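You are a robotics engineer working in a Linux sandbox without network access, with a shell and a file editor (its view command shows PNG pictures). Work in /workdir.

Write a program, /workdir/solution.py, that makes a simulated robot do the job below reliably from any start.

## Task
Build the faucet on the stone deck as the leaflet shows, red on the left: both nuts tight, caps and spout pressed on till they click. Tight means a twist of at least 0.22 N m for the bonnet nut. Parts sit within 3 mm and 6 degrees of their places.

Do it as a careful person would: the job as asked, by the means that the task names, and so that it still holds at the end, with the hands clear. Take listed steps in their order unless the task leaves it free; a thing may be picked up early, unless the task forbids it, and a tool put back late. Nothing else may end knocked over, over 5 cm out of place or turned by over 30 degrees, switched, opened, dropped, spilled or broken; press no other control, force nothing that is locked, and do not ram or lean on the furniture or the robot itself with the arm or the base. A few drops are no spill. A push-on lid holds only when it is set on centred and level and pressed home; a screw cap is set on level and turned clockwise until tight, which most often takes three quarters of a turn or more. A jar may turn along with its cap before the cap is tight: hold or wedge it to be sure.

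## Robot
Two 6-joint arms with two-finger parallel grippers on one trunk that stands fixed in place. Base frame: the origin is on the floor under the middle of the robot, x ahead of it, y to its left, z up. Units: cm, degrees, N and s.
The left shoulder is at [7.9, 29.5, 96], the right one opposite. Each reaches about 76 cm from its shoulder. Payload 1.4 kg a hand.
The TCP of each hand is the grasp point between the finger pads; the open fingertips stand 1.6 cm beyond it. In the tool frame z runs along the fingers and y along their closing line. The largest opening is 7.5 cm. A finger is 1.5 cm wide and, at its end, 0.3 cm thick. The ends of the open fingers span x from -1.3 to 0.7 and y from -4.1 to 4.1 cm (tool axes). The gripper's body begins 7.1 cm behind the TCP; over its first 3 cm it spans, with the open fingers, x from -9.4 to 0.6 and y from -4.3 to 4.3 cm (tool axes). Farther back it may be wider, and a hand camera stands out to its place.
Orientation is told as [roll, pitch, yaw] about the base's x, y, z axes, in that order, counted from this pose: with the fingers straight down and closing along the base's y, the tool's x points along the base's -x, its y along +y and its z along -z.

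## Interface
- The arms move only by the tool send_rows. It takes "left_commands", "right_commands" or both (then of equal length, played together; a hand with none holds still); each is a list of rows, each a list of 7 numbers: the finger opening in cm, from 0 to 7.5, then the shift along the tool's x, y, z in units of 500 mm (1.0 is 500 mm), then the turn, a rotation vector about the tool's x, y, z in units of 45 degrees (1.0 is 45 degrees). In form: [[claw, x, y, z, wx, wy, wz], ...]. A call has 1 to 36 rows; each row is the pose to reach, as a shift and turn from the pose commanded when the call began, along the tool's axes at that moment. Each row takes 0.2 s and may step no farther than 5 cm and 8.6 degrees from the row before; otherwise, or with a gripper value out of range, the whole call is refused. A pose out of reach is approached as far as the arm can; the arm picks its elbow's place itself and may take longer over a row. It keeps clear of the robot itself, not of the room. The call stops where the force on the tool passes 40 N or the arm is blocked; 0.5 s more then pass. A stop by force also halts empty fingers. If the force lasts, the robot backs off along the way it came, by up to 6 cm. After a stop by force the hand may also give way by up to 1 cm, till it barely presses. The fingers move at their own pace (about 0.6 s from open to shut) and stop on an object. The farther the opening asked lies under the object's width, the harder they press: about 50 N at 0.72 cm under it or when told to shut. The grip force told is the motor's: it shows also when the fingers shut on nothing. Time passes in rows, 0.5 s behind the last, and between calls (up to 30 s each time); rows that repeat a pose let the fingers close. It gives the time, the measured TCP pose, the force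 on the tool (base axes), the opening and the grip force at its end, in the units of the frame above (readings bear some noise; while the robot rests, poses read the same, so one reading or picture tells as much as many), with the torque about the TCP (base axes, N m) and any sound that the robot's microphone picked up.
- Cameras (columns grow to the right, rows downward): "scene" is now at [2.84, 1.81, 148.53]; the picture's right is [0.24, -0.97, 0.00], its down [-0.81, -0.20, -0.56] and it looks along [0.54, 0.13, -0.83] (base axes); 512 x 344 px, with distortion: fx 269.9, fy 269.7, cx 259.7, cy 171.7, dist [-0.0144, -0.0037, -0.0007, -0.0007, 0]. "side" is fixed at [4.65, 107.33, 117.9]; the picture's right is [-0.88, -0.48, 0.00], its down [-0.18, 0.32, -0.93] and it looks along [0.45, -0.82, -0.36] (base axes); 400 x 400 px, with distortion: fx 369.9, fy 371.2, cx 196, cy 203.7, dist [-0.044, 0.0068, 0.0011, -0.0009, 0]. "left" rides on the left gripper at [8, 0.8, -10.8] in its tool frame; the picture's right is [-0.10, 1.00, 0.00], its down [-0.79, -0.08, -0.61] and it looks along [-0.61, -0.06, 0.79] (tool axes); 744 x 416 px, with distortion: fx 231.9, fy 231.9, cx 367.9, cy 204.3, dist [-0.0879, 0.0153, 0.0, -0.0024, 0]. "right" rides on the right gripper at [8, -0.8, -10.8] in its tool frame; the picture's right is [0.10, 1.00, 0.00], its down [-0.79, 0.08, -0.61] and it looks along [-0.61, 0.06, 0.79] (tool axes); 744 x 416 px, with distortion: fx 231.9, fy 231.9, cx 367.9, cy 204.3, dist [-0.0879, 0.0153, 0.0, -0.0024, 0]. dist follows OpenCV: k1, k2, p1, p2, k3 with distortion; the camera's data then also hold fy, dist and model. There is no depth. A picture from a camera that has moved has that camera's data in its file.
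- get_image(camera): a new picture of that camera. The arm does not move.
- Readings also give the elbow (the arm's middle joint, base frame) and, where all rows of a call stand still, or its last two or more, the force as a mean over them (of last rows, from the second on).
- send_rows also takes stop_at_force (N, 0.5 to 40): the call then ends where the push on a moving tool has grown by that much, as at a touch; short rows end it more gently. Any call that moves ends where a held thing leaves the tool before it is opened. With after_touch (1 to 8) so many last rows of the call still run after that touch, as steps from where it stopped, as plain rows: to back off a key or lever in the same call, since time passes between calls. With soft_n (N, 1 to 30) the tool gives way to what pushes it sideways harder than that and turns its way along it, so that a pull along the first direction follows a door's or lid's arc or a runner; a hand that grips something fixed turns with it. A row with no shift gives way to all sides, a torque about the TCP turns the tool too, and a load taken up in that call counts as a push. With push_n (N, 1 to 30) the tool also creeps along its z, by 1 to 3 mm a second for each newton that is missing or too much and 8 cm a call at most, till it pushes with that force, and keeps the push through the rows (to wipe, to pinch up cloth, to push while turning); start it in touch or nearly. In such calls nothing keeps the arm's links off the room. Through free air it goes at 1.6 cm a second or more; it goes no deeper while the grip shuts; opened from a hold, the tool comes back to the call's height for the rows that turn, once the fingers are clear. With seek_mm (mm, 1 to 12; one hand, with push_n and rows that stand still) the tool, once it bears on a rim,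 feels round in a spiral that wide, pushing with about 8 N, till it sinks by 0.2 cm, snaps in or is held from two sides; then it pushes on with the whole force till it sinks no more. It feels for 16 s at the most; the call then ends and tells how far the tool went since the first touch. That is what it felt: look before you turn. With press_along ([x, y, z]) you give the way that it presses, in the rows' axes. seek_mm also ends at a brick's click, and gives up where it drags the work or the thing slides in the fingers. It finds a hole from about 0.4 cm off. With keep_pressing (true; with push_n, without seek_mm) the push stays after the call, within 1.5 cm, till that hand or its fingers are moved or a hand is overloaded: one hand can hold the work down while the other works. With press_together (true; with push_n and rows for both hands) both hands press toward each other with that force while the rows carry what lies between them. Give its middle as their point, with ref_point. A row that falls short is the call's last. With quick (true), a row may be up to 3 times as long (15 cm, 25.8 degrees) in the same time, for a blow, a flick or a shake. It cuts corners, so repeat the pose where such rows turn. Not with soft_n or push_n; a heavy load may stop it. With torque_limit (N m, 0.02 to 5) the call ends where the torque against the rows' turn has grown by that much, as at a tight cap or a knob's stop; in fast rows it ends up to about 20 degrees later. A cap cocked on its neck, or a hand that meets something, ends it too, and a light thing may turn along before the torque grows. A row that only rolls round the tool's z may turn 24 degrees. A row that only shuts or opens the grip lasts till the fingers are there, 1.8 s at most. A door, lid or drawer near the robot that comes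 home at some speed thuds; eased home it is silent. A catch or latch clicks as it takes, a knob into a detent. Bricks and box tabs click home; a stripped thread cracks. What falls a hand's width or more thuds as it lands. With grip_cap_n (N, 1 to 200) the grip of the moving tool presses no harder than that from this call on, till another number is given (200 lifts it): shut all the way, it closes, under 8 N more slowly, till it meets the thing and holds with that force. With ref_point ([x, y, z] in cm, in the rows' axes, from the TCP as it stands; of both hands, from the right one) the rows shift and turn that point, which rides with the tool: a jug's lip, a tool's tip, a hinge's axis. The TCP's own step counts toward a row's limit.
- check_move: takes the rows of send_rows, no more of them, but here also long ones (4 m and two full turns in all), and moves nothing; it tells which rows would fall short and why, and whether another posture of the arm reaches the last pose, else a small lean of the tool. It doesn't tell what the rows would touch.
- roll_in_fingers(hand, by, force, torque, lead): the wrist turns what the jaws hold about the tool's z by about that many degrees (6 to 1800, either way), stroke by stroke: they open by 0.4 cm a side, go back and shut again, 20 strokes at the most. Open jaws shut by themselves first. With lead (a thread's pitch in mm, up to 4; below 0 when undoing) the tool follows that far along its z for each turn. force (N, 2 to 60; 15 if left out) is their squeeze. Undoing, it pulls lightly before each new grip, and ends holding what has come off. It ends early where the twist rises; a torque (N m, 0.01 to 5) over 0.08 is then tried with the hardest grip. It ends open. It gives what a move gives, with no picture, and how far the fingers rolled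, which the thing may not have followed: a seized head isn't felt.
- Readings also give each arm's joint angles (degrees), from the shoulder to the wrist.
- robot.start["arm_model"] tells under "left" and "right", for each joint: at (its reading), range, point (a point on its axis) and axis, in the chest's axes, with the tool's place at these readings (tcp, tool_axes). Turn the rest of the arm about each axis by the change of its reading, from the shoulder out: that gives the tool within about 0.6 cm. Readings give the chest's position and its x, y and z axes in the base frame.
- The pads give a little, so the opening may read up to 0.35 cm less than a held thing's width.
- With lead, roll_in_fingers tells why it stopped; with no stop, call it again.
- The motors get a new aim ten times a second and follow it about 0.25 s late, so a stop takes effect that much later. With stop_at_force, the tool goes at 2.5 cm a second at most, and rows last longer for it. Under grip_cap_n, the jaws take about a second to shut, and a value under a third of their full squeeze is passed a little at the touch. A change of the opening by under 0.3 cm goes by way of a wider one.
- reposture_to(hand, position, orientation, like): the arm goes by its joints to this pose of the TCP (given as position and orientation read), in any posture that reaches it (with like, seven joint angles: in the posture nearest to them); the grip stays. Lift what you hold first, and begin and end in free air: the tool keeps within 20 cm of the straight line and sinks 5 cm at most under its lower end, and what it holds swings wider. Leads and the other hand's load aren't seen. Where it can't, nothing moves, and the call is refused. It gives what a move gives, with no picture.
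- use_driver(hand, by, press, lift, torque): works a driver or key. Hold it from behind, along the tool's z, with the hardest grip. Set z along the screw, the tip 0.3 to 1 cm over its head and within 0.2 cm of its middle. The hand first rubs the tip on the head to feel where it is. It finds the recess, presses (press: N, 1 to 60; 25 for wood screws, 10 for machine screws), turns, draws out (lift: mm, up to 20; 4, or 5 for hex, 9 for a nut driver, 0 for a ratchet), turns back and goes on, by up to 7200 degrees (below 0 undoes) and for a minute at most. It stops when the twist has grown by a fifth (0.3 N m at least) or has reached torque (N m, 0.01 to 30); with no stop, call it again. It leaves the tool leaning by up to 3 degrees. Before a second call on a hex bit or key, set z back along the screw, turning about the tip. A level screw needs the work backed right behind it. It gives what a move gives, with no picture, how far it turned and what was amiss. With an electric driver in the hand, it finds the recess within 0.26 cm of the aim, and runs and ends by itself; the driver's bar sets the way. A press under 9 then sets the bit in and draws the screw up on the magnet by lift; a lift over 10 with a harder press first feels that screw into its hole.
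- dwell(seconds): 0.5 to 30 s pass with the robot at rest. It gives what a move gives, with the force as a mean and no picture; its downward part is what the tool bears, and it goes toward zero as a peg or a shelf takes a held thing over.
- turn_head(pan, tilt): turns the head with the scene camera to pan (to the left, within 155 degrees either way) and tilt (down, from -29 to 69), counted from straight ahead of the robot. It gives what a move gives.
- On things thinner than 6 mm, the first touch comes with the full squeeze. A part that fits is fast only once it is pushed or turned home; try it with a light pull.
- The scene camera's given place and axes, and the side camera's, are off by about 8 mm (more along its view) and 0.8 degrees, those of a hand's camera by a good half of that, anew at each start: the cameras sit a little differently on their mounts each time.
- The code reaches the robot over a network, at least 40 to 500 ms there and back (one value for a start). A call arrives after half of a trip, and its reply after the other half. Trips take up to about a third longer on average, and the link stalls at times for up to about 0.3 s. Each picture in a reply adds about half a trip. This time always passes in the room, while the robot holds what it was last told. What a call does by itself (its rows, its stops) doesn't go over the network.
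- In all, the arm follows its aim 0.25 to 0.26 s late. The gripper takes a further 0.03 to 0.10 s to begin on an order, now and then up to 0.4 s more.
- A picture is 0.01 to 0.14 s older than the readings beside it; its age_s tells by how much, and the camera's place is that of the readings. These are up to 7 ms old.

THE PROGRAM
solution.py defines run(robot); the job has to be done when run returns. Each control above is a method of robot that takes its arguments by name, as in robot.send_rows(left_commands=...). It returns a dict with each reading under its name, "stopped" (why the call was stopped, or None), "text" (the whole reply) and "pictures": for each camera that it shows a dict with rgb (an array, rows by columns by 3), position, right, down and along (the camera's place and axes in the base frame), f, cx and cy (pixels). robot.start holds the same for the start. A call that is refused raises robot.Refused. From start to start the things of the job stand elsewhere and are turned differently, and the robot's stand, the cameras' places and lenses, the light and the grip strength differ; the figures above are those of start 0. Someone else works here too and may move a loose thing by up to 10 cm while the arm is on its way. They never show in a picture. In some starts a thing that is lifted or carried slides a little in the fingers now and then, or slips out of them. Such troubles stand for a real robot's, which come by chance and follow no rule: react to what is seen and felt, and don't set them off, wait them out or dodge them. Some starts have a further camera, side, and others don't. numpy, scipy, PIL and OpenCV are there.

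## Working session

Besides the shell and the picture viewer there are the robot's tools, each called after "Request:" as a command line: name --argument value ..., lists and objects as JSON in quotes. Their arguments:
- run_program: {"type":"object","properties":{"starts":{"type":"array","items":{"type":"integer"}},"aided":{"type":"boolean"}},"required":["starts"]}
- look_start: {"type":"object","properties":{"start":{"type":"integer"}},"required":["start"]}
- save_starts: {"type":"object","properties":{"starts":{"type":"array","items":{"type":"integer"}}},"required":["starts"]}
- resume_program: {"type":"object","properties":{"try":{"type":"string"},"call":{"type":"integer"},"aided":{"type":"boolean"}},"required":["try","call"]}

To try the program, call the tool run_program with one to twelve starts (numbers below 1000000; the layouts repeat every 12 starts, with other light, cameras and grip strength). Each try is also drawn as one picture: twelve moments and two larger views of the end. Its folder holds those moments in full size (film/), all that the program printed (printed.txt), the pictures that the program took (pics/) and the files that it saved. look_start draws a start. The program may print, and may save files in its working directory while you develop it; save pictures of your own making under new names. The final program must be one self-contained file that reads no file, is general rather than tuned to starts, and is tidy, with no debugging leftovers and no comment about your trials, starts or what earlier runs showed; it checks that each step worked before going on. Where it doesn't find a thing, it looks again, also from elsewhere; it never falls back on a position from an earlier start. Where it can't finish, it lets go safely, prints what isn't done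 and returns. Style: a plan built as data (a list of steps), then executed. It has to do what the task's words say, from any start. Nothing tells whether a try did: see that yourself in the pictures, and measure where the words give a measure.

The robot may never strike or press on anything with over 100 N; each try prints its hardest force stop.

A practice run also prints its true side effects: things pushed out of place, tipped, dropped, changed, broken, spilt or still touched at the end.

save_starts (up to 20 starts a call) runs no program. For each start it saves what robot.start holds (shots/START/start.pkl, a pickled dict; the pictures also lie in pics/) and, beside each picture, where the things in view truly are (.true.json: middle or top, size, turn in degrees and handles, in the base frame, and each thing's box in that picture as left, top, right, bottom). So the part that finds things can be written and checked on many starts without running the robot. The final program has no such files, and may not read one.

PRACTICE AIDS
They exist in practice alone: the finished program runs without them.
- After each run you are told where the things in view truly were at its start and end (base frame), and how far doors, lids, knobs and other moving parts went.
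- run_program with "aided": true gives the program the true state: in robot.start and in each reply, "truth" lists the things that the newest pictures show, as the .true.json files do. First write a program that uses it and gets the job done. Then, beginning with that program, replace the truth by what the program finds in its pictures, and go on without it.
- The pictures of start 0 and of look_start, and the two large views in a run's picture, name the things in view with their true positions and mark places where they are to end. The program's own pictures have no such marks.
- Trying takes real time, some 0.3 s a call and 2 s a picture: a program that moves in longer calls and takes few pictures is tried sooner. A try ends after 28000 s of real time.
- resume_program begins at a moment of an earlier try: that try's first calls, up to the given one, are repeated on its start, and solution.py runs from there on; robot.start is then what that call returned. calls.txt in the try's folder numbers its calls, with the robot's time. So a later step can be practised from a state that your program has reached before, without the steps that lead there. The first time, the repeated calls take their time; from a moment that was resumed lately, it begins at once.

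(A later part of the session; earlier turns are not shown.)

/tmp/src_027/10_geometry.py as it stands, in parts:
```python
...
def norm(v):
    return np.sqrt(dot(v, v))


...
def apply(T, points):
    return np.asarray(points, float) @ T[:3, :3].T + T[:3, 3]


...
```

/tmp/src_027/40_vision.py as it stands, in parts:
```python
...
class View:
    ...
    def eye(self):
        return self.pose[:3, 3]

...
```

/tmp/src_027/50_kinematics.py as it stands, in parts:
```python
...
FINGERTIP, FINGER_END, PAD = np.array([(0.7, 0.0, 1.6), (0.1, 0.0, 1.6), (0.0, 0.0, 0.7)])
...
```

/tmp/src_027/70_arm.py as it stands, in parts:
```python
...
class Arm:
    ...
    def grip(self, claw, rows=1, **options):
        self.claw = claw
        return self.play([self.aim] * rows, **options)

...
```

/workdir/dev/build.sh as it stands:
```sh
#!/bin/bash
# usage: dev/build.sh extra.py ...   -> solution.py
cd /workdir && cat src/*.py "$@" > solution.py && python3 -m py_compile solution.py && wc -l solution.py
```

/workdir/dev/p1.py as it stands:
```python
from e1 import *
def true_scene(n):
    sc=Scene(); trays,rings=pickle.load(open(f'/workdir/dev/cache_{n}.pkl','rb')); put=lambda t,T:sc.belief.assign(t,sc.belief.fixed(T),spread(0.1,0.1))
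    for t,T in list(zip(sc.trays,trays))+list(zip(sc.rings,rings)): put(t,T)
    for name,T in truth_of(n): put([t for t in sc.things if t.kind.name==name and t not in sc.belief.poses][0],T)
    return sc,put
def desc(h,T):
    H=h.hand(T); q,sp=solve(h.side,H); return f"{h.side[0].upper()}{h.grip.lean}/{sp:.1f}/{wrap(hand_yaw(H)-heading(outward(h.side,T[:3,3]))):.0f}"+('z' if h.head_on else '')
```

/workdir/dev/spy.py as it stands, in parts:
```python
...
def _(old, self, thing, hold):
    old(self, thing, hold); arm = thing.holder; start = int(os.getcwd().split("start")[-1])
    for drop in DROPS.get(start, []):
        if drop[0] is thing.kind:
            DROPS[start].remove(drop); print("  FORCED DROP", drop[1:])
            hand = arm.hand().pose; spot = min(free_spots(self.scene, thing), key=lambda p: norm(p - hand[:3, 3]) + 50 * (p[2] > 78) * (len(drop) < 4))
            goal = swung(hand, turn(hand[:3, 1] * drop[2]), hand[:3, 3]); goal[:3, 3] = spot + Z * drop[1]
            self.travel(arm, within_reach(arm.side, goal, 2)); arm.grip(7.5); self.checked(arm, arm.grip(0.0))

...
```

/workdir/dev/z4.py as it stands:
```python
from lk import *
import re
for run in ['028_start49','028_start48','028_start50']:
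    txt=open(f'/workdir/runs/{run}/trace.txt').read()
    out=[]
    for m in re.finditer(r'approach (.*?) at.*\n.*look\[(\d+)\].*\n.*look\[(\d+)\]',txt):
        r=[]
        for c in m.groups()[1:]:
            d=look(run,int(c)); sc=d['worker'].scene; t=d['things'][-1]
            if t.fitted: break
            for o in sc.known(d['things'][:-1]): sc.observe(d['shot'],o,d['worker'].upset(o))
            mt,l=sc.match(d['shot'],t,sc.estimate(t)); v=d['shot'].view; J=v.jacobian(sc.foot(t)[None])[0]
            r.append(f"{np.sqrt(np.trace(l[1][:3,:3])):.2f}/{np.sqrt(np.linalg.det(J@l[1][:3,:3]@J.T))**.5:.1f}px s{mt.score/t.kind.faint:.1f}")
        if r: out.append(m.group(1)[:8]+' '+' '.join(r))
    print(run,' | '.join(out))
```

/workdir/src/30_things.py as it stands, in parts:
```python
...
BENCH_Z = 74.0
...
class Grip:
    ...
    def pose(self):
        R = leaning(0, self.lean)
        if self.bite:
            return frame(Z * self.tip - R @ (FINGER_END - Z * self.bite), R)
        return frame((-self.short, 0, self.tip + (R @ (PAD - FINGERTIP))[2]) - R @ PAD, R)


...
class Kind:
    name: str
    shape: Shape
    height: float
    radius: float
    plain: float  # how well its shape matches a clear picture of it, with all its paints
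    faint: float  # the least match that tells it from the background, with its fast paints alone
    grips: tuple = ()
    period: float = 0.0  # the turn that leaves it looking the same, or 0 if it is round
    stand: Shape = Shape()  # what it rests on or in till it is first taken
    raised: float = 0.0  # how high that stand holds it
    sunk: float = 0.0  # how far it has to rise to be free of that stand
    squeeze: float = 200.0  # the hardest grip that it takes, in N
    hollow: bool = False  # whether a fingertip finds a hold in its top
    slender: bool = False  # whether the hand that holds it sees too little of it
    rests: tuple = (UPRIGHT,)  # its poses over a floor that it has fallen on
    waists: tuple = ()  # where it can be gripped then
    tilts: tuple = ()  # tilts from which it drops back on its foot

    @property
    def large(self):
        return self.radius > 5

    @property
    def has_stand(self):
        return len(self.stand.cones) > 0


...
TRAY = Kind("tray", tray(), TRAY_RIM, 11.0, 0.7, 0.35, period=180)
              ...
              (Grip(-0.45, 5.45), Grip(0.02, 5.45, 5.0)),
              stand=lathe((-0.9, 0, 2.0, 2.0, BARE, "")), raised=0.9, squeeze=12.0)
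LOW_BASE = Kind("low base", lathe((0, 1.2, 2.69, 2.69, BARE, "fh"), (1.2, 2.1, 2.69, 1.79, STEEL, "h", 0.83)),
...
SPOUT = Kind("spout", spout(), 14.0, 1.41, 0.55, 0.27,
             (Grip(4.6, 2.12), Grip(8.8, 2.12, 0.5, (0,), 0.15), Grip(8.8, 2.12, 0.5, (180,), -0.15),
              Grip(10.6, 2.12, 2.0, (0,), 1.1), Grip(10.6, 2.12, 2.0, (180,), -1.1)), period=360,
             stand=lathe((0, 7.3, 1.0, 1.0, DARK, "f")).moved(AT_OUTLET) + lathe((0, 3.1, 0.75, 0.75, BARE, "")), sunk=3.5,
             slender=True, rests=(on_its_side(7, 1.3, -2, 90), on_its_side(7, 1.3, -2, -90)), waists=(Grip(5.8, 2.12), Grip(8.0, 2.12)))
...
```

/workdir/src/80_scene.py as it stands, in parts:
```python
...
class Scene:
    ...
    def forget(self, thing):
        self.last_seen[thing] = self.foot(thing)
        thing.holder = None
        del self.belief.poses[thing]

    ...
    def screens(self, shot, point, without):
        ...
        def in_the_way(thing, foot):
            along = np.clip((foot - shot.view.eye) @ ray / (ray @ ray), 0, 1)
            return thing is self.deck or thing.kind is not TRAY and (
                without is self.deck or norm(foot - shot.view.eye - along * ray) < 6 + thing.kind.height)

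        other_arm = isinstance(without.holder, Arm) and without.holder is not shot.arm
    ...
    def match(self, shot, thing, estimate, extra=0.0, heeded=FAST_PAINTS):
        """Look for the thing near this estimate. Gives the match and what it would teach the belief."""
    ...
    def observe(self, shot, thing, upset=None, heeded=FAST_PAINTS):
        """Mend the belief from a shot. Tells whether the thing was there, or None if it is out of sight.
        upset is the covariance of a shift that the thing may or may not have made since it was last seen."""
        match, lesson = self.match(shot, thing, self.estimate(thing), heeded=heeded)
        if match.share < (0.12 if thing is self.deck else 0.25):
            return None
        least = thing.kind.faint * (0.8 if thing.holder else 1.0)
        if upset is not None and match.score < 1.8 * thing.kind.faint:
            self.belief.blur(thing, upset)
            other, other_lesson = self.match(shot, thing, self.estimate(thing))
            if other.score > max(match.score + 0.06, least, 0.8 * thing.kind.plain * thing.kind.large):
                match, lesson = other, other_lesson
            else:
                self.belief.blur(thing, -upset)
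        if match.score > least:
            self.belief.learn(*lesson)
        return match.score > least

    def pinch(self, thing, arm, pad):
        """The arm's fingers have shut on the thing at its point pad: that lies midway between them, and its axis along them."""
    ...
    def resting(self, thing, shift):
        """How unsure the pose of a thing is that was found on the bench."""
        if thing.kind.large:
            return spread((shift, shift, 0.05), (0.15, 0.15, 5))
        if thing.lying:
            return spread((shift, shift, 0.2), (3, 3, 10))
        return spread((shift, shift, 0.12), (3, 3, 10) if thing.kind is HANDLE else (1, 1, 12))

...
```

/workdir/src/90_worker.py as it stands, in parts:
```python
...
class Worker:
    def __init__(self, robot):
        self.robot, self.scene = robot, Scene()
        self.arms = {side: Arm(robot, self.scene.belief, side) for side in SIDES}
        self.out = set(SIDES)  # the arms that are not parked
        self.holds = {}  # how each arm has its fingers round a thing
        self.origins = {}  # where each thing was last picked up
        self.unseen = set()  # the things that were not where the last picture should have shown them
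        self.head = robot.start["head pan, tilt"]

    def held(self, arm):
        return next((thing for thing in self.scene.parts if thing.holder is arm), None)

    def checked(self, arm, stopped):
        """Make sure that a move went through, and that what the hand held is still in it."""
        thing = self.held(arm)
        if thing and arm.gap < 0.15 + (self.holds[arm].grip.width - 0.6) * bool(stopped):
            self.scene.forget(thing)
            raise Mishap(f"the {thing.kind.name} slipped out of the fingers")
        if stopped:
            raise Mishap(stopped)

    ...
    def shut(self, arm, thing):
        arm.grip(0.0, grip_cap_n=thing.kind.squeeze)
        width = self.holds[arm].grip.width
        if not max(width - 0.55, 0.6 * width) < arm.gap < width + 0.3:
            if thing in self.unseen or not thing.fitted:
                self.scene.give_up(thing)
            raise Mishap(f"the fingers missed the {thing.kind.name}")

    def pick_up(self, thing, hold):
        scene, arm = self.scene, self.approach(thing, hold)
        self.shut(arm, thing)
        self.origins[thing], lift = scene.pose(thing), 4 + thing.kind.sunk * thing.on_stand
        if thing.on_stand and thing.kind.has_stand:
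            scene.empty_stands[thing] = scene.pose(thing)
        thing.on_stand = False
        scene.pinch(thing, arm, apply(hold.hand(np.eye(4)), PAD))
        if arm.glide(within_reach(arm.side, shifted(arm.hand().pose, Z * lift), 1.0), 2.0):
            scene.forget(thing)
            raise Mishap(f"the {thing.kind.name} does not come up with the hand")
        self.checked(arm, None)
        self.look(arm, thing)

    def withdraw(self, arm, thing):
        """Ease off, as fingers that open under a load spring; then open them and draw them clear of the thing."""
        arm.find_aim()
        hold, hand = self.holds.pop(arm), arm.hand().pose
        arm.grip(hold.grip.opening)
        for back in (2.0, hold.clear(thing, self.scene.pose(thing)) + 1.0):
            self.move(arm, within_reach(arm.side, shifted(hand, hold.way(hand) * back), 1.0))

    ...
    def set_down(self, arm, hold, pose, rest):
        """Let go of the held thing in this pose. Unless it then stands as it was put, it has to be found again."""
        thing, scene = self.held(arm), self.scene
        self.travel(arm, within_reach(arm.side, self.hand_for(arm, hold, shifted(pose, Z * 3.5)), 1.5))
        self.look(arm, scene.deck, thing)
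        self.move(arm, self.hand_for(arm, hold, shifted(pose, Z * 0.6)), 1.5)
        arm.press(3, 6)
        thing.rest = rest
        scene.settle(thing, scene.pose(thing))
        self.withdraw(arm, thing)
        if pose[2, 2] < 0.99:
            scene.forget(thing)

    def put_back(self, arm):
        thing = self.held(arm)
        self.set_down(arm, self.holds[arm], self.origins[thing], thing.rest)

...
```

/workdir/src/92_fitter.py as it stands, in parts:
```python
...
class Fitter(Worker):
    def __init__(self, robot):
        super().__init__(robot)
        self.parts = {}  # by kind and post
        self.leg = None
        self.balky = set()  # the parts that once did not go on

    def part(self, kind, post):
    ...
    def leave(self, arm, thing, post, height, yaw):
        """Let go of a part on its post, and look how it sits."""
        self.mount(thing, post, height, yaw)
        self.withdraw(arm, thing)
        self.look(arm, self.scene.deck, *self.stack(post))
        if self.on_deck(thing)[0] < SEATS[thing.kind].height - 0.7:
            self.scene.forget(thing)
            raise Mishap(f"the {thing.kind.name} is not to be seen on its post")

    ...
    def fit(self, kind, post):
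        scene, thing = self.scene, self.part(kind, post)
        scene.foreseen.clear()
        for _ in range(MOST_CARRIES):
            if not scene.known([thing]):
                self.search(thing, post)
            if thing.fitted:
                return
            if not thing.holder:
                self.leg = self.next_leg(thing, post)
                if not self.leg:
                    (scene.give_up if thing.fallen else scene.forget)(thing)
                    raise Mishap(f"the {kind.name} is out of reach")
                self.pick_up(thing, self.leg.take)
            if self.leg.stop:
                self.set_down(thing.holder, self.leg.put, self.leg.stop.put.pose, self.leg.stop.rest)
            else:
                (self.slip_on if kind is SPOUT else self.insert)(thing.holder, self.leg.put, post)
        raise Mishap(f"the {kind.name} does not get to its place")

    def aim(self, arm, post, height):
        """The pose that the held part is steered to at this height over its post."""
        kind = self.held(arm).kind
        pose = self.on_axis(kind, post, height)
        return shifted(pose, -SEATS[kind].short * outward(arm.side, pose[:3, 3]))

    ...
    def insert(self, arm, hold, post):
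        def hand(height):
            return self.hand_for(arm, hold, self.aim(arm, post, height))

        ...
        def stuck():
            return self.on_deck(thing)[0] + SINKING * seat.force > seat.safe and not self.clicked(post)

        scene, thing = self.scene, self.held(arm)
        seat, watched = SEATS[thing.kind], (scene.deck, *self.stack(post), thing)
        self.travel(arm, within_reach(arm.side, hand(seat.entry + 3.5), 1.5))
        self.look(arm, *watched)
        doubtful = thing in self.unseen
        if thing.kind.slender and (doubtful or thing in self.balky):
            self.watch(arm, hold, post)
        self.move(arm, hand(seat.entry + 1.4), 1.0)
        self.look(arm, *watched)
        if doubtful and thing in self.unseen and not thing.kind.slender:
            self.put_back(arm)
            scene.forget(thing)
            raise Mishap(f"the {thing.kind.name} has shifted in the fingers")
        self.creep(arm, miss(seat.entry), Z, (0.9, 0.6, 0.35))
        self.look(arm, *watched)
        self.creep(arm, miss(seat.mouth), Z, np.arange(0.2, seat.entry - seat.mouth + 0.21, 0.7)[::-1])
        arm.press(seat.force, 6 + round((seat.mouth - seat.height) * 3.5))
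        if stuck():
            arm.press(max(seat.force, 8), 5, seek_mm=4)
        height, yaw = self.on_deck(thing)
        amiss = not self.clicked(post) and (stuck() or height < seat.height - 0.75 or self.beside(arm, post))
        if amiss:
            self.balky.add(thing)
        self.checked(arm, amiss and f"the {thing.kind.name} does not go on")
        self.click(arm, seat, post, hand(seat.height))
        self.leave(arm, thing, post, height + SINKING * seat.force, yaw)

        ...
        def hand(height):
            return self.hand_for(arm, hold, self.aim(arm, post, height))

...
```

View /tmp/a.png

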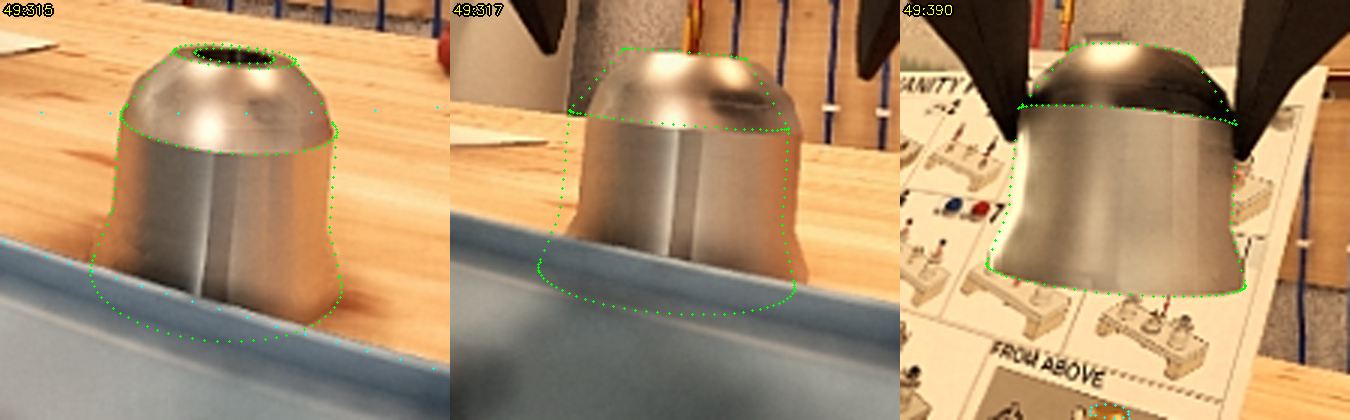

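```bash
cd /workdir && python3 - <<'E'
def sub(path, old, new):
    s=open(path).read(); assert s.count(old)==1,(path,old,s.count(old)); open(path,'w').write(s.replace(old,new))
sub('src/80_scene.py','''            along = np.clip((foot - shot.view.eye) @ ray / (ray @ ray), 0, 1)
            return thing is self.deck or thing.kind is not TRAY and (
                without is self.deck or norm(foot - shot.view.eye - along * ray) < 6 + thing.kind.height)
''','''            if thing.kind.large:
                return thing is self.deck or shot.view.eye[2] < BENCH_Z + 9
            along = np.clip((foot - shot.view.eye) @ ray / (ray @ ray), 0, 1)
            return without is self.deck or norm(foot - shot.view.eye - along * ray) < 6 + thing.kind.height
''')
sub('src/30_things.py','''    squeeze: float = 200.0  # the hardest grip that it takes, in N
''','')
sub('src/30_things.py',', raised=0.9, squeeze=12.0)',', raised=0.9)')
sub('src/90_worker.py','arm.grip(0.0, grip_cap_n=thing.kind.squeeze)','arm.grip(0.0)')
sub('src/90_worker.py','''        self.origins = {}  # where each thing was last picked up
''','''        self.origins = {}  # where each thing was last picked up, and how it then sat in the hand
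''')
sub('src/90_worker.py','''        self.origins[thing], lift = scene.pose(thing), 4 + thing.kind.sunk * thing.on_stand
''','''        origin, lift = scene.pose(thing), 4 + thing.kind.sunk * thing.on_stand
''')
sub('src/90_worker.py','''            scene.empty_stands[thing] = scene.pose(thing)
''','''            scene.empty_stands[thing] = origin
''')
sub('src/90_worker.py','''        scene.pinch(thing, arm, apply(hold.hand(np.eye(4)), PAD))
''','''        scene.pinch(thing, arm, apply(hold.hand(np.eye(4)), PAD))
        self.origins[thing] = origin, scene.belief.poses[thing]
''')
sub('src/90_worker.py','''        thing = self.held(arm)
        self.set_down(arm, self.holds[arm], self.origins[thing], thing.rest)
''','''        """Let go of the held thing with the hand as it was when it took it. The thing has to be found again."""
        thing = self.held(arm)
        origin, self.scene.belief.poses[thing] = self.origins[thing]
        self.set_down(arm, self.holds[arm], origin, thing.rest)
        self.scene.forget(thing)
''')
sub('src/90_worker.py','''        """Let go of the held thing in this pose. Unless it then stands as it was put, it has to be found again."""
''','''        """Let go of the held thing in this pose. It is taken to come to rest that way up."""
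''')
sub('src/90_worker.py','''        self.withdraw(arm, thing)
        if pose[2, 2] < 0.99:
            scene.forget(thing)
''','''        self.withdraw(arm, thing)
''')
p='src/92_fitter.py'
sub(p,'''        self.balky = set()  # the parts that once did not go on
''','''        self.tries = 0  # how often the held part was brought to its post
''')
sub(p,'''                self.pick_up(thing, self.leg.take)
            if self.leg.stop:
                self.set_down(thing.holder, self.leg.put, self.leg.stop.put.pose, self.leg.stop.rest)
            else:
                (self.slip_on if kind is SPOUT else self.insert)(thing.holder, self.leg.put, post)
''','''                self.pick_up(thing, self.leg.take)
                self.tries = 0
            self.tries += 1
            if self.tries > 3 and not kind.slender:
                self.put_back(thing.holder)
            elif self.leg.stop:
                self.set_down(thing.holder, self.leg.put, self.leg.stop.put.pose, self.leg.stop.rest)
                if self.leg.stop.put.pose[2, 2] < 0.99:
                    scene.forget(thing)
            else:
                (self.slip_on if kind is SPOUT else self.insert)(thing.holder, self.leg.put, post)
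''')
sub(p,'''  # how often the held part was brought to its post''','''  # at getting the held part to where it is to go''')
sub(p,'''(doubtful or thing in self.balky)''','''(doubtful or self.tries > 1)''')
sub(p,'''            self.put_back(arm)
            scene.forget(thing)
''','''            self.put_back(arm)
''')
sub(p,'''        if amiss:
            self.balky.add(thing)
''','')
E
sed -n '/    def set_down/,/    def drag/p' src/90_worker.py; cd dev; python3 z4.py | cut -c1-330
```

```text
    def set_down(self, arm, hold, pose, rest):
        """Let go of the held thing in this pose. It is taken to come to rest that way up."""
        thing, scene = self.held(arm), self.scene
        self.travel(arm, within_reach(arm.side, self.hand_for(arm, hold, shifted(pose, Z * 3.5)), 1.5))
        self.look(arm, scene.deck, thing)
        self.move(arm, self.hand_for(arm, hold, shifted(pose, Z * 0.6)), 1.5)
        arm.press(3, 6)
        thing.rest = rest
        scene.settle(thing, scene.pose(thing))
        self.withdraw(arm, thing)

    def put_back(self, arm):
        """Let go of the held thing with the hand as it was when it took it. The thing has to be found again."""
        thing = self.held(arm)
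        origin, self.scene.belief.poses[thing] = self.origins[thing]
        self.set_down(arm, self.holds[arm], origin, thing.rest)
        self.scene.forget(thing)

    def drag(self, thing, hook, slide):
028_start49 red cart 0.28/1.0px s2.0 0.28/1.8px s1.8 | blue car 0.25/1.2px s2.0 0.27/2.0px s1.8 | bonnet n 0.26/1.1px s2.3 0.25/1.4px s2.2 | bonnet n 0.25/1.4px s2.2 0.24/1.5px s2.0 | tall bas 0.25/1.0px s2.5 0.26/1.6px s2.5 | tall bas 0.29/1.4px s1.4 0.30/2.3px s1.2 | tall bas 0.29/1.4px s1.4 0.31/2.3px s1.1 | tall bas 0.29/1.4
028_start48 red cart 0.27/1.1px s1.8 0.28/1.8px s1.6 | blue car 0.26/1.2px s2.2 0.27/2.0px s1.9 | bonnet n 0.27/1.2px s2.2 0.25/1.5px s2.2 | bonnet n 0.23/1.0px s2.3 0.23/1.5px s2.2 | tall bas 0.25/1.0px s2.5 0.25/1.6px s2.4 | tall bas 0.26/1.1px s2.5 0.24/1.5px s2.4 | cross ha 0.24/1.0px s3.1 0.23/1.3px s3.2 | cross ha 0.25/1.1
028_start50 red cart 0.29/1.2px s1.7 0.29/1.6px s1.7 | blue car 0.26/0.9px s1.9 0.28/1.8px s1.7 | bonnet n 0.26/1.0px s2.2 0.27/1.6px s2.1 | bonnet n 0.23/1.2px s2.2 0.24/1.6px s2.1 | tall bas 0.27/1.1px s2.6 0.26/1.5px s2.5 | tall bas 0.28/1.0px s2.6 0.27/1.5px s2.5 | tall bas 0.23/1.0px s2.7 0.25/1.7px s1.3 | cross ha 0.24/0.9
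```

```bash
cd /workdir && python3 - <<'E'
def sub(path, old, new):
    s=open(path).read(); assert s.count(old)==1,(path,old,s.count(old)); open(path,'w').write(s.replace(old,new))
sub('src/80_scene.py','''        least = thing.kind.faint * (0.8 if thing.holder else 1.0)
        if upset''','''        least = 0.8 * thing.kind.faint
        if upset''')
sub('src/80_scene.py','''            if other.score > max(match.score + 0.06, least, 0.8 * thing.kind.plain * thing.kind.large):
''','''            if other.score > max(match.score + 0.06, least if thing.holder else thing.kind.faint, 0.8 * thing.kind.plain * thing.kind.large):
''')
E
grep -h "d:[TF]" runs/028*/trace.txt | grep -o " d:[TF]\.[0-9]*" | sed 's/.*\.//' | awk '{h[int($1/5)*5]++} END{for(k=0;k<100;k+=5) if(h[k]) printf "%d:%d ",k,h[k]; print ""}'; grep -h -o " t:[TF][-0-9]*\.[0-9]*" runs/028*/trace.txt | sed 's/.*\.//' | awk '{h[int($1/5)*5]++} END{for(k=0;k<100;k+=5) if(h[k]) printf "%d:%d ",k,h[k]; print ""}'
```

```text
0:1 5:1 10:1 35:8 40:17 45:14 50:25 55:2 60:8 65:29 70:93 75:129 80:89 85:18 90:3 
0:10 5:2 10:1 20:3 35:1 45:1 50:1 55:1 65:2 70:6 75:5 80:11 85:21 90:36 95:12 
```

```bash
cd /workdir/dev && python3 m1.py 2 2>&1 | tail -3; cd .. && dev/build.sh dev/spy.py
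```

```text
2 2 calls 520 pics 125 t 1135 cpu 43 minspare 2.03 spout 10.6 R78/4.2/-44; watch l 31@-35/6 24@-71/19
2565 solution.py
```

Request:
run_program --starts '[54,55,56,57,58,59]' --aided true

```text
start 54: the program ran to its end; ended at 1254 s after 673 calls; force stops 0; side effects: none; picture: runs/030_start54/film.png
truly, at the start (base frame, cm): faucet deck middle [53.8, 8.1, 80.2], turned -92.0 degrees; red cartridge middle [32.0, 48.6, 78.3], turned 73.0 degrees; tall handle base middle [33.1, 17.4, 76.3], turned 135.0 degrees; cross handle middle [58.2, 30.8, 75.6], turned -152.0 degrees; blue cartridge middle [58.0, -24.6, 78.3], turned 41.0 degrees; tall handle base middle [34.3, -19.7, 76.7], turned -10.0 degrees; cross handle middle [33.4, 6.3, 75.1], turned -66.0 degrees; spout gasket middle [55.0, 43.5, 75.5], turned -90.0 degrees; low spout base middle [40.3, 45.6, 75.4], turned 10.0 degrees; lift rod middle [40.9, -32.4, 79.1], turned -91.0 degrees; bonnet nut middle [45.0, 37.0, 75.3], turned 37.0 degrees; red index cap middle [39.1, 55.3, 74.8], turned -152.0 degrees; bonnet nut middle [51.2, -22.3, 75.3], turned -138.0 degrees; blue index cap middle [44.8, -26.2, 75.1], turned 102.0 degrees; gooseneck spout middle [52.8, -32.1, 81.4], turned -91.0 degrees; white rod cap middle [47.8, -41.6, 75.1], turned -178.0 degrees
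truly, at the end (base frame, cm): faucet deck middle [53.8, 8.1, 80.2], turned -92.0 degrees; red cartridge middle [53.2, 18.3, 84.5], turned 23.0 degrees; tall handle base middle [53.3, 18.3, 82.9], turned 175.0 degrees; cross handle middle [53.2, 18.3, 86.5], turned -92.0 degrees; blue cartridge middle [52.5, -2.0, 84.5], turned 67.0 degrees; tall handle base middle [52.5, -2.0, 82.9], turned 32.0 degrees; cross handle middle [52.5, -2.0, 86.5], turned -91.0 degrees; spout gasket middle [52.9, 8.2, 80.8], turned -119.0 degrees; low spout base middle [52.9, 8.1, 82.1], turned -47.0 degrees; lift rod middle [57.7, 8.0, 85.3], turned -17.0 degrees; bonnet nut middle [53.2, 18.3, 82.7], turned -3.0 degrees; red index cap middle [53.2, 18.3, 88.4], turned 163.0 degrees; bonnet nut middle [52.5, -2.0, 82.7], turned -134.0 degrees; blue index cap middle [52.5, -2.0, 88.4], turned 131.0 degrees; gooseneck spout middle [48.7, 8.3, 90.3], turned -92.0 degrees; white rod cap middle [57.7, 8.0, 90.1], turned -132.0 degrees
END [] calls 673 t 1254.0 cpu 152

start 55: the program ran to its end; ended at 1472 s after 691 calls; force stops 0; side effects: none; picture: runs/030_start55/film.png
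truly, at the start (base frame, cm): faucet deck middle [55.9, 13.1, 80.2], turned -92.0 degrees; red cartridge middle [32.6, 27.2, 77.9], turned 116.0 degrees; tall handle base middle [50.1, 46.5, 76.7], turned -13.0 degrees; cross handle middle [43.0, 15.5, 75.1], turned -176.0 degrees; blue cartridge middle [75.9, -16.2, 77.9], turned 42.0 degrees; tall handle base middle [47.7, -41.2, 76.3], turned 93.0 degrees; cross handle middle [34.4, 20.3, 75.1], turned 0.0 degrees; spout gasket middle [59.5, 50.2, 75.5], turned -88.0 degrees; low spout base middle [37.9, 39.8, 75.4], turned -3.0 degrees; lift rod middle [44.9, -25.9, 79.1], turned -88.0 degrees; bonnet nut middle [50.9, 37.6, 75.3], turned 69.0 degrees; red index cap middle [38.5, 53.7, 75.1], turned 150.0 degrees; bonnet nut middle [52.4, -13.1, 75.3], turned -88.0 degrees; blue index cap middle [48.7, -19.3, 75.1], turned 117.0 degrees; gooseneck spout middle [56.7, -25.0, 81.4], turned -88.0 degrees; white rod cap middle [34.5, -24.9, 75.5], turned 14.0 degrees
truly, at the end (base frame, cm): faucet deck middle [54.3, 14.4, 80.2], turned -91.0 degrees; red cartridge middle [53.4, 24.5, 84.5], turned 108.0 degrees; tall handle base middle [53.4, 24.5, 82.9], turned -40.0 degrees; cross handle middle [53.2, 4.3, 86.5], turned 179.0 degrees; blue cartridge middle [53.2, 4.2, 84.5], turned 71.0 degrees; tall handle base middle [53.2, 4.3, 82.9], turned 147.0 degrees; cross handle middle [53.4, 24.5, 86.5], turned 0.0 degrees; spout gasket middle [53.3, 14.4, 80.8], turned -117.0 degrees; low spout base middle [53.3, 14.4, 82.1], turned -29.0 degrees; lift rod middle [58.1, 14.3, 85.3], turned -41.0 degrees; bonnet nut middle [53.4, 24.5, 82.7], turned 39.0 degrees; red index cap middle [53.4, 24.5, 88.4], turned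 111.0 degrees; bonnet nut middle [53.2, 4.2, 82.7], turned -88.0 degrees; blue index cap middle [53.2, 4.3, 88.4], turned 148.0 degrees; gooseneck spout middle [49.2, 14.5, 90.3], turned -92.0 degrees; white rod cap middle [58.1, 14.3, 90.1], turned 85.0 degrees
END [48, 51] calls 691 t 1472.2 cpu 154

start 56: the program ran to its end; ended at 1290 s after 673 calls; force stops 0; side effects: none; picture: runs/030_start56/film.png
truly, at the start (base frame, cm): faucet deck middle [53.6, 10.4, 80.2], turned -94.0 degrees; red cartridge middle [42.6, 22.4, 77.9], turned 172.0 degrees; tall handle base middle [44.7, 34.0, 76.7], turned -18.0 degrees; cross handle middle [64.5, 39.1, 75.5], turned 160.0 degrees; blue cartridge middle [64.5, 4.4, 77.9], turned -29.0 degrees; tall handle base middle [35.3, -28.1, 76.7], turned 158.0 degrees; cross handle middle [34.7, 2.8, 75.1], turned -162.0 degrees; spout gasket middle [60.0, 48.5, 75.5], turned -90.0 degrees; low spout base middle [40.1, 58.8, 75.1], turned 58.0 degrees; lift rod middle [43.6, -26.9, 79.1], turned -92.0 degrees; bonnet nut middle [56.1, 35.1, 75.3], turned 147.0 degrees; red index cap middle [35.9, 48.2, 75.1], turned -166.0 degrees; bonnet nut middle [53.8, -11.7, 75.3], turned -94.0 degrees; blue index cap middle [44.8, -23.2, 75.1], turned 54.0 degrees; gooseneck spout middle [55.4, -26.7, 81.4], turned -92.0 degrees; white rod cap middle [36.0, -36.9, 75.1], turned -6.0 degrees
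truly, at the end (base frame, cm): faucet deck middle [53.6, 10.4, 80.2], turned -94.0 degrees; red cartridge middle [53.3, 20.6, 84.5], turned 175.0 degrees; tall handle base middle [53.3, 20.6, 82.9], turned -35.0 degrees; cross handle middle [53.3, 20.6, 86.5], turned 176.0 degrees; blue cartridge middle [52.0, 0.3, 84.5], turned -51.0 degrees; tall handle base middle [52.0, 0.3, 82.9], turned -121.0 degrees; cross handle middle [52.0, 0.3, 86.5], turned -95.0 degrees; spout gasket middle [52.7, 10.4, 80.8], turned -123.0 degrees; low spout base middle [52.7, 10.4, 82.1], turned -10.0 degrees; lift rod middle [57.4, 10.2, 85.3], turned -58.0 degrees; red index cap middle [53.3, 20.6, 88.4], turned -178.0 degrees; bonnet nut middle [51.9, 0.3, 82.7], turned -135.0 degrees; blue index cap middle [52.0, 0.3, 88.4], turned 142.0 degrees; gooseneck spout middle [48.5, 10.7, 90.3], turned -93.0 degrees; white rod cap middle [57.4, 10.2, 90.1], turned -6.0 degrees; blue valve tray middle [50.0, 43.0, 74.9], turned -90.0 degrees
END [] calls 673 t 1289.5 cpu 221

start 57: the program ran to its end; ended at 1599 s after 784 calls; force stops 0; side effects: none; picture: runs/030_start57/film.png
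truly, at the start (base frame, cm): faucet deck middle [66.1, 6.7, 80.2], turned -85.0 degrees; red cartridge middle [51.5, 15.7, 77.9], turned -14.0 degrees; tall handle base middle [48.7, 7.5, 76.3], turned -118.0 degrees; cross handle middle [47.7, 24.5, 75.1], turned -105.0 degrees; blue cartridge middle [45.3, -29.1, 77.9], turned 76.0 degrees; tall handle base middle [53.4, -44.1, 76.3], turned -72.0 degrees; cross handle middle [45.9, -12.7, 75.2], turned 45.0 degrees; spout gasket middle [69.0, 46.4, 75.5], turned -93.0 degrees; low spout base middle [55.0, 32.9, 75.4], turned -1.0 degrees; lift rod middle [58.0, -32.5, 79.1], turned -89.0 degrees; bonnet nut middle [62.6, 31.6, 75.3], turned 179.0 degrees; red index cap middle [53.5, 44.4, 75.1], turned 43.0 degrees; bonnet nut middle [61.2, -22.7, 75.3], turned 168.0 degrees; blue index cap middle [50.9, -28.9, 75.1], turned -89.0 degrees; gooseneck spout middle [69.8, -31.8, 81.4], turned -89.0 degrees; white rod cap middle [45.6, -44.5, 75.1], turned 151.0 degrees
truly, at the end (base frame, cm): faucet deck middle [66.2, 6.7, 80.2], turned -85.0 degrees; red cartridge middle [64.4, 16.8, 84.5], turned -9.0 degrees; tall handle base middle [64.4, 16.7, 82.9], turned -96.0 degrees; cross handle middle [64.4, 16.8, 86.5], turned -86.0 degrees; blue cartridge middle [66.0, -3.5, 84.5], turned 120.0 degrees; tall handle base middle [66.1, -3.6, 82.9], turned -26.0 degrees; cross handle middle [66.1, -3.5, 86.5], turned 5.0 degrees; spout gasket middle [65.3, 6.6, 80.8], turned -117.0 degrees; low spout base middle [65.3, 6.6, 82.1], turned -47.0 degrees; lift rod middle [70.1, 7.0, 85.4], turned -51.0 degrees; bonnet nut middle [64.4, 16.7, 82.7], turned 157.0 degrees; red index cap middle [64.4, 16.8, 88.4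], turned 4.0 degrees; bonnet nut middle [66.0, -3.5, 82.7], turned 139.0 degrees; blue index cap middle [66.0, -3.5, 88.4], turned -65.0 degrees; gooseneck spout middle [61.1, 6.1, 90.3], turned -84.0 degrees; white rod cap middle [70.3, 7.1, 90.1], turned -172.0 degrees
END [] calls 784 t 1599.3 cpu 148

start 58: the program ran to its end; ended at 1296 s after 681 calls; force stops 0; side effects: none; picture: runs/030_start58/film.png
truly, at the start (base frame, cm): faucet deck middle [52.5, 17.6, 80.2], turned -85.0 degrees; red cartridge middle [50.0, 63.3, 77.9], turned 125.0 degrees; tall handle base middle [36.9, 28.0, 76.3], turned 0.0 degrees; cross handle middle [63.6, 45.7, 75.3], turned 30.0 degrees; blue cartridge middle [29.3, -33.2, 77.9], turned -51.0 degrees; tall handle base middle [35.8, 18.9, 76.3], turned 9.0 degrees; cross handle middle [33.1, 5.8, 75.1], turned -53.0 degrees; spout gasket middle [55.0, 53.5, 75.5], turned -90.0 degrees; low spout base middle [39.1, 53.9, 75.4], turned 12.0 degrees; lift rod middle [40.5, -22.5, 79.1], turned -90.0 degrees; bonnet nut middle [45.6, 39.4, 75.3], turned -75.0 degrees; red index cap middle [32.3, 63.7, 74.8], turned -54.0 degrees; bonnet nut middle [47.4, -13.1, 75.3], turned -7.0 degrees; blue index cap middle [42.0, -18.9, 75.1], turned 76.0 degrees; gooseneck spout middle [52.3, -22.0, 81.4], turned -90.0 degrees; white rod cap middle [44.2, -32.5, 75.1], turned 162.0 degrees
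truly, at the end (base frame, cm): faucet deck middle [52.5, 17.6, 80.2], turned -85.0 degrees; red cartridge middle [50.6, 27.6, 84.5], turned 83.0 degrees; tall handle base middle [50.6, 27.6, 82.9], turned 2.0 degrees; cross handle middle [50.6, 27.6, 86.5], turned 5.0 degrees; blue cartridge middle [52.5, 7.4, 84.5], turned -1.0 degrees; tall handle base middle [52.5, 7.4, 82.9], turned -18.0 degrees; cross handle middle [52.5, 7.4, 86.5], turned 4.0 degrees; spout gasket middle [51.5, 17.5, 80.8], turned -114.0 degrees; low spout base middle [51.6, 17.5, 82.1], turned -23.0 degrees; lift rod middle [56.2, 17.9, 85.3], turned -54.0 degrees; bonnet nut middle [50.6, 27.6, 82.7], turned -159.0 degrees; red index cap middle [50.6, 27.6, 88.4], turned -109.0 degrees; bonnet nut middle [52.4, 7.4, 82.7], turned -2.0 degrees; blue index cap middle [52.5, 7.4, 88.4], turned 113.0 degrees; gooseneck spout middle [47.4, 17.0, 90.3], turned -82.0 degrees; white rod cap middle [56.2, 17.9, 90.1], turned -113.0 degrees
END [] calls 681 t 1295.5 cpu 154

start 59: the program ran to its end; ended at 1832 s after 840 calls; force stops 0; side effects: none; picture: runs/030_start59/film.png
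truly, at the start (base frame, cm): faucet deck middle [56.9, 15.2, 80.2], turned -93.0 degrees; red cartridge middle [41.9, 19.5, 77.9], turned -143.0 degrees; tall handle base middle [50.1, 50.8, 76.7], turned 142.0 degrees; cross handle middle [40.0, 30.7, 75.1], turned -29.0 degrees; blue cartridge middle [50.3, -33.2, 77.9], turned -138.0 degrees; tall handle base middle [71.2, 13.6, 76.3], turned -104.0 degrees; cross handle middle [43.2, 11.9, 75.1], turned 92.0 degrees; spout gasket middle [65.0, 53.5, 75.5], turned -90.0 degrees; low spout base middle [77.1, 51.8, 75.1], turned -6.0 degrees; lift rod middle [50.5, -22.5, 79.1], turned -90.0 degrees; bonnet nut middle [61.8, 40.6, 75.3], turned 120.0 degrees; red index cap middle [42.6, 43.7, 75.1], turned -37.0 degrees; bonnet nut middle [59.0, -6.6, 75.3], turned 41.0 degrees; blue index cap middle [52.4, -15.6, 75.1], turned -112.0 degrees; gooseneck spout middle [62.3, -22.0, 81.4], turned -90.0 degrees; white rod cap middle [38.0, -21.7, 75.1], turned 36.0 degrees
truly, at the end (base frame, cm): faucet deck middle [56.9, 15.2, 80.2], turned -93.0 degrees; red cartridge middle [56.5, 25.5, 84.5], turned -139.0 degrees; tall handle base middle [56.5, 25.5, 82.9], turned 113.0 degrees; cross handle middle [56.5, 25.5, 86.5], turned -4.0 degrees; blue cartridge middle [55.4, 5.2, 84.5], turned -100.0 degrees; tall handle base middle [55.4, 5.2, 82.9], turned -103.0 degrees; cross handle middle [55.4, 5.2, 86.5], turned 87.0 degrees; spout gasket middle [55.9, 15.3, 80.8], turned -134.0 degrees; low spout base middle [56.0, 15.3, 82.1], turned -31.0 degrees; lift rod middle [60.8, 14.9, 85.4], turned -54.0 degrees; red index cap middle [56.5, 25.5, 88.4], turned -59.0 degrees; bonnet nut middle [55.3, 5.2,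 82.7], turned 41.0 degrees; blue index cap middle [55.4, 5.2, 88.4], turned -84.0 degrees; gooseneck spout middle [51.8, 15.5, 90.3], turned -93.0 degrees; white rod cap middle [60.9, 14.8, 90.1], turned 103.0 degrees; blue valve tray middle [55.0, 48.0, 74.9], turned -90.0 degrees
END [] calls 840 t 1832.3 cpu 541
```

```bash
cd /workdir; for n in 54 55 56 57 58 59; do echo "== $n"; grep -E "^(fit|press_home|tighten|square|inspect|find_all|draw|stand_clear|FAILED|CLICKED|END|Traceback|  searched|  drag|  set_down|    beside)" runs/030_start$n/trace.txt | cut -c1-200 | uniq -c; done
```

```text
== 54
      1 CLICKED ['hot', 'cold', 'shank', 'guide']
      1 END [] calls 673 t 1254.0 cpu 152
== 55
      1 fit red index cap hot: the red index cap is not where it was
      1   searched[386] red index cap: truth [([37.7, 47.9, 75.1], 0)] (array([37.4 , 47.26, 74.36]), '', 'err [-0.17 -0.27  0.03] tilt 0/1')
      1 fit spout shank: the spout is not to be seen on its post
      1   searched[654] spout: truth [([50.6, 13.4, 90.1], 2)] NOT FOUND
      1 fit spout shank: the left hand fell short
      1   searched[656] spout: truth [([50.6, 13.4, 90.1], 2)] NOT FOUND
      1 fit spout shank: stopped in row 10 (left hand): the arm was blocked (hand on something outside); the commanded pose is now the measured one
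      1   searched[658] spout: truth [([50.6, 13.4, 90.1], 2)] NOT FOUND
      1 fit spout shank: stopped in row 10 (left hand): the arm was blocked (hand on something outside); the commanded pose is now the measured one
      1   searched[660] spout: truth [([50.6, 13.4, 90.1], 2)] NOT FOUND
      1 fit spout shank: stopped in row 10 (left hand): the arm was blocked (hand on something outside); the commanded pose is now the measured one
      1   searched[662] spout: truth [([50.6, 13.4, 90.1], 2)] NOT FOUND
      1 fit spout shank: stopped in row 10 (left hand): the arm was blocked (hand on something outside); the commanded pose is now the measured one
      1   searched[664] spout: truth [([50.6, 13.4, 90.1], 2)] NOT FOUND
      1 fit spout shank: stopped in row 10 (left hand): the arm was blocked (hand on something outside); the commanded pose is now the measured one
      1   searched[666] spout: truth [([50.6, 13.4, 90.1], 2)] NOT FOUND
      1 fit spout shank: stopped in row 10 (left hand): the arm was blocked (hand on something outside); the commanded pose is now the measured one
      1 FAILED 48
      8 inspect: the left hand fell short
      1 FAILED 51
      1 CLICKED ['hot', 'cold', 'shank', 'guide']
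      1 END [48, 51] calls 691 t 1472.2 cpu 154
== 56
      1 CLICKED ['hot', 'cold', 'shank', 'guide']
      1 END [] calls 673 t 1289.5 cpu 221
== 57
      1 fit gasket shank: the gasket has moved
      1 fit gasket shank: the fingers missed the gasket
      1   searched[519] gasket: truth [([65.2, 43.6, 75.4], 17)] (array([66.02, 40.71, 75.16]), '', 'err [-0.14  0.13  0.1 ] tilt 17/3')
      3 fit gasket shank: the left arm would be stretched too far
      1   set_down at [66.03 40.74 75.15] tilt 6 left lean 45 tip -0.45 off 5 spare 8.9
      1   searched[555] gasket: truth [([65.4, 43.7, 75.4], 16)] (array([65.89, 40.53, 75.29]), '', 'err [-0.45 -0.15  0.24] tilt 16/2')
      1   set_down at [62.  -1.5 80.6] tilt 0 right lean 49 tip 0.75 off -12 spare 5.8
      1 CLICKED ['hot', 'cold', 'shank', 'guide']
      1 END [] calls 784 t 1599.3 cpu 148
== 58
      1   set_down at [32.  -1.5 74. ] tilt 0 right lean 12 tip 0.75 off -3 spare 15.6
      1 CLICKED ['hot', 'cold', 'shank', 'guide']
      1 END [] calls 681 t 1295.5 cpu 154
== 59
      1   drag tall base at [70.12 15.11 73.81] Hook(side='left', lean=38, roll=-90, aside=-7, past=0.4) [-0.52 16.7   0.  ]
      1   searched[61] tall base: truth [([50.1, 50.8, 76.7], 0), ([72.2, 29.3, 76.3], 0)] (array([70.85, 30.81, 73.81]), '', 'err [-0.17  0.23  0.03] tilt 0/1')
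      1   drag low base at [74.81 53.27 73.82] Hook(side='left', lean=55, roll=90, aside=-14, past=0.4) [-3.25 -8.66  0.  ]
      1   searched[77] low base: truth [([74.6, 44.4, 75.1], 0)] (array([72.6 , 45.77, 73.95]), '', 'err [-0.52 -0.01  0.07] tilt 0/1')
      1 fit tall base cold: the tall base does not come up with the hand
      1   searched[372] tall base: truth [([56.5, 25.5, 82.9], 0), ([72.1, 29.5, 76.3], 0)] (array([70.5 , 31.09, 73.81]), '', 'err [-0.29  0.08  0.1 ] tilt 0/1')
      1   set_down at [41.   4.5 74. ] tilt 0 right lean 36 tip 0.75 off 0 spare 15.4
      1 press_home white rod cap guide: the white rod cap does not go home
      1 CLICKED ['hot', 'cold', 'shank', 'guide']
      1 END [] calls 840 t 1832.3 cpu 541
```

```bash
cd /workdir && awk '/STEP [0-9]+ fit spout/,0' runs/030_start55/trace.txt | cut -c1-170 | head -90
```

```text
STEP 48 fit spout shank call 602 t 1299.2 cpu 143
  approach spout at [ 59.6  -25.63  74.39] right lean 71 tip 10.6 off -3 spare 22.9
    look[606] s:T.52 err [0.06 0.12 0.04] tilt 0/1 yawerr -1
    look[608] s:T.38/.42 err [0.06 0.09 0.05] tilt 0/1 yawerr -1
    crept in 5, miss [-0.06  0.02 -0.09]
    shut gap 2.14 force 59.1
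    look[616] s:T.38 err [ 0.19 -0.06  0.4 ] tilt 3/2 yawerr 0 deckpos [  1.34 -38.28] foot -0.5 yaw 5
  slip_on right lean 71 tip 10.6 off -44 spare 4.0
    look[620] s:T.41 err [-0.04 -0.29  0.19] tilt 3/3 yawerr -1 deckpos [-5.99 -0.51] foot 8.5 yaw 2
    align[621]  rise -0.45 [1.2  0.84][ 2. -2. -1.] -> [ 0.1 -0.1  0.3  0.  -0.1 -0.3] F [-2.  -2.4 -0.9]
    align[622]  rise -0.78 [ 0.1  -0.09][ 0. -0. -0.] -> [-0.1 -0.   1.2  0.2 -0.2 -0. ] F [ 4.5  6.3 -0.7]
    look[624] d:T.87 g:T.90 lb:T.41 s:T.43 err [ 0.01 -0.25  0.23] tilt 1/1 yawerr 1 deckpos [-5.01  0.33] foot 7.1 yaw 0
    look[628] d:T.87 lb:T.51 s:T.40/.42 err [ 0.04 -0.19  0.08] tilt 1/1 yawerr 1 deckpos [-4.91  0.23] foot 7.1 yaw 0
    align[629]  rise -0.40 [-0.22 -0.18][-0. -0. -1.] -> [-0.1  0.1  0.6  0.4 -0.   0. ] F [-1.3 -2.1 -4.3]
    look[630] d:T.89 lb:T.50 s:T.41/.43 err [ 0.02 -0.02  0.  ] tilt 1/1 yawerr 1 deckpos [-5.   -0.17] foot 6.4 yaw -1
    align[631]  rise -0.00 [-0.14  0.17][ 0.  0. -0.] -> [-0.1  0.  -0.1  0.1  0.1  0. ] F [-1.2 -4.2 -5.7]
    look[632] d:T.88 lb:T.52 s:T.40/.41 err [ 0.04 -0.09  0.05] tilt 1/0 yawerr 1 deckpos [-5.1   0.02] foot 6.5 yaw -1
    align[633]  rise -0.40 [-0.08  0.02][0. 0. 0.] -> [ 0.1  0.1  0.5  0.1 -0.1  0.3] F [-0.4 -1.  -5.4]
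    look[634] d:T.88 lb:T.52 s:T.41/.42 err [ 0.   -0.08  0.06] tilt 1/1 yawerr 1 deckpos [-5.2  -0.08] foot 5.9 yaw -1
    align[635]  rise -0.40 [0.09 0.12][ 0. -0.  0.] -> [-0.1 -0.   0.2 -0.5  0.2  0.3] F [ 6.9 10.6 -1.3]
    look[636] lb:T.51 s:T.41/.41 err [ 0.05 -0.21  0.01] tilt 0/1 yawerr 1 deckpos [-5.11  0.12] foot 5.7 yaw -1
    align[637]  rise -0.40 [-0.1  -0.02][-1.  0.  0.] -> [-0.2 -0.2  0.2 -0.7  0.6  0.1] F [-1.5 -2.7 -4.1]
    look[638] lb:T.50 s:T.39/.41 err [ 0.01 -0.13 -0.07] tilt 1/1 yawerr 1 deckpos [-5.01  0.23] foot 5.6 yaw -1
    align[639]  rise -0.00 [-0.22 -0.25][-1.  1.  0.] -> [-0.3 -0.4 -0.7 -0.9  0.7  0.2] F [ -7.9 -12.3  -5.7]
    look[640] d:T.86 lb:T.49 s:T.41/.41 err [ 0.05 -0.03  0.02] tilt 1/1 yawerr 1 deckpos [-5.01  0.23] foot 6.3 yaw -1
    align[641]  rise -0.00 [-0.27 -0.36][-1.  1.  0.] -> [-0.1 -0.   0.  -0.   0.2  0. ] F [ -7.2 -11.7  -5.1]
    look[642] d:T.87 lb:T.49 s:T.41/.42 err [ 0.04 -0.13 -0.  ] tilt 1/0 yawerr 1 deckpos [-5.11  0.12] foot 6.4 yaw -1
    align[643]  rise -0.40 [-0.1  -0.08][-0.  0.  0.] -> [0.  0.4 0.5 0.7 0.1 0.4] F [ 1.6  3.2 -0.2]
    look[644] d:T.87 lb:T.51 s:T.45/.46 err [ 0.13 -0.23  0.08] tilt 2/1 yawerr 1 deckpos [-5.3  -0.09] foot 5.8 yaw -1
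    align[645]  rise -0.00 [0.05 0.34][1. 0. 0.] -> [ 0.  -0.  -0.1  0.2 -0.2 -0.2] F [ -7.5 -12.1  -6. ]
    look[646] d:T.89 lb:T.50 s:T.42/.42 err [ 0.12 -0.25  0.01] tilt 1/1 yawerr 1 deckpos [-5.31  0.21] foot 5.9 yaw -1
    align[647]  rise -0.40 [ 0.08 -0.04][ 0. -0. -0.] -> [-0.  -0.1  0.6 -0.2  0.  -0.2] F [ 5.6  9.5 -0.4]
    look[648] lb:T.50 s:T.41/.42 err [ 0.09 -0.23  0.09] tilt 1/1 yawerr 1 deckpos [-5.21  0.22] foot 5.2 yaw -1
    align[649]  rise -0.40 [-0.01 -0.1 ][-0. -0. -0.] -> [-0.  -0.1  0.6 -0.3 -0.1 -0.1] F [ 7.6 11.6 -1.5]
    look[650] lb:T.51 s:T.43/.43 err [ 0.12 -0.26  0.09] tilt 1/1 yawerr 1 deckpos [-5.21  0.22] foot 4.5 yaw -1
    look[654] s:T.58 err [ 0.68  0.09 -0.32] tilt 2/4 yawerr -1 deckpos [-5.31  0.11] foot 2.3 yaw -1
fit spout shank: the spout is not to be seen on its post
    [656] heard: snap
  searched[654] spout: truth [([50.6, 13.4, 90.1], 2)] NOT FOUND
fit spout shank: the left hand fell short
    [658] stopped in row 10 (left hand): the arm was blocked (hand on something outside); the commanded pose is now the measured one
  searched[656] spout: truth [([50.6, 13.4, 90.1], 2)] NOT FOUND
fit spout shank: stopped in row 10 (left hand): the arm was blocked (hand on something outside); the commanded pose is now the measured one
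    [660] stopped in row 10 (left hand): the arm was blocked (hand on something outside); the commanded pose is now the measured one
  searched[658] spout: truth [([50.6, 13.4, 90.1], 2)] NOT FOUND
fit spout shank: stopped in row 10 (left hand): the arm was blocked (hand on something outside); the commanded pose is now the measured one
    [662] stopped in row 10 (left hand): the arm was blocked (hand on something outside); the commanded pose is now the measured one
  searched[660] spout: truth [([50.6, 13.4, 90.1], 2)] NOT FOUND
fit spout shank: stopped in row 10 (left hand): the arm was blocked (hand on something outside); the commanded pose is now the measured one
    [664] stopped in row 10 (left hand): the arm was blocked (hand on something outside); the commanded pose is now the measured one
  searched[662] spout: truth [([50.6, 13.4, 90.1], 2)] NOT FOUND
fit spout shank: stopped in row 10 (left hand): the arm was blocked (hand on something outside); the commanded pose is now the measured one
    [666] stopped in row 10 (left hand): the arm was blocked (hand on something outside); the commanded pose is now the measured one
  searched[664] spout: truth [([50.6, 13.4, 90.1], 2)] NOT FOUND
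fit spout shank: stopped in row 10 (left hand): the arm was blocked (hand on something outside); the commanded pose is now the measured one
    [668] stopped in row 10 (left hand): the arm was blocked (hand on something outside); the commanded pose is now the measured one
  searched[666] spout: truth [([50.6, 13.4, 90.1], 2)] NOT FOUND
fit spout shank: stopped in row 10 (left hand): the arm was blocked (hand on something outside); the commanded pose is now the measured one
FAILED 48
STEP 49 square spout shank call 670 t 1431.0 cpu 153
STEP 50 press_home spout shank call 670 t 1431.0 cpu 153
STEP 51 inspect call 670 t 1431.0 cpu 153
inspect: the left hand fell short
inspect: the left hand fell short
inspect: the left hand fell short
inspect: the left hand fell short
inspect: the left hand fell short
inspect: the left hand fell short
inspect: the left hand fell short
inspect: the left hand fell short
FAILED 51
STEP 52 square cross handle hot call 691 t 1472.2 cpu 154
STEP 53 square cross handle cold call 691 t 1472.2 cpu 154
STEP 54 square spout shank call 691 t 1472.2 cpu 154
STEP 55 press_home red index cap hot call 691 t 1472.2 cpu 154
STEP 56 press_home blue index cap cold call 691 t 1472.2 cpu 154
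STEP 57 press_home white rod cap guide call 691 t 1472.2 cpu 154
STEP 58 press_home spout shank call 691 t 1472.2 cpu 154
CLICKED ['hot', 'cold', 'shank', 'guide']
END [48, 51] calls 691 t 1472.2 cpu 154
```

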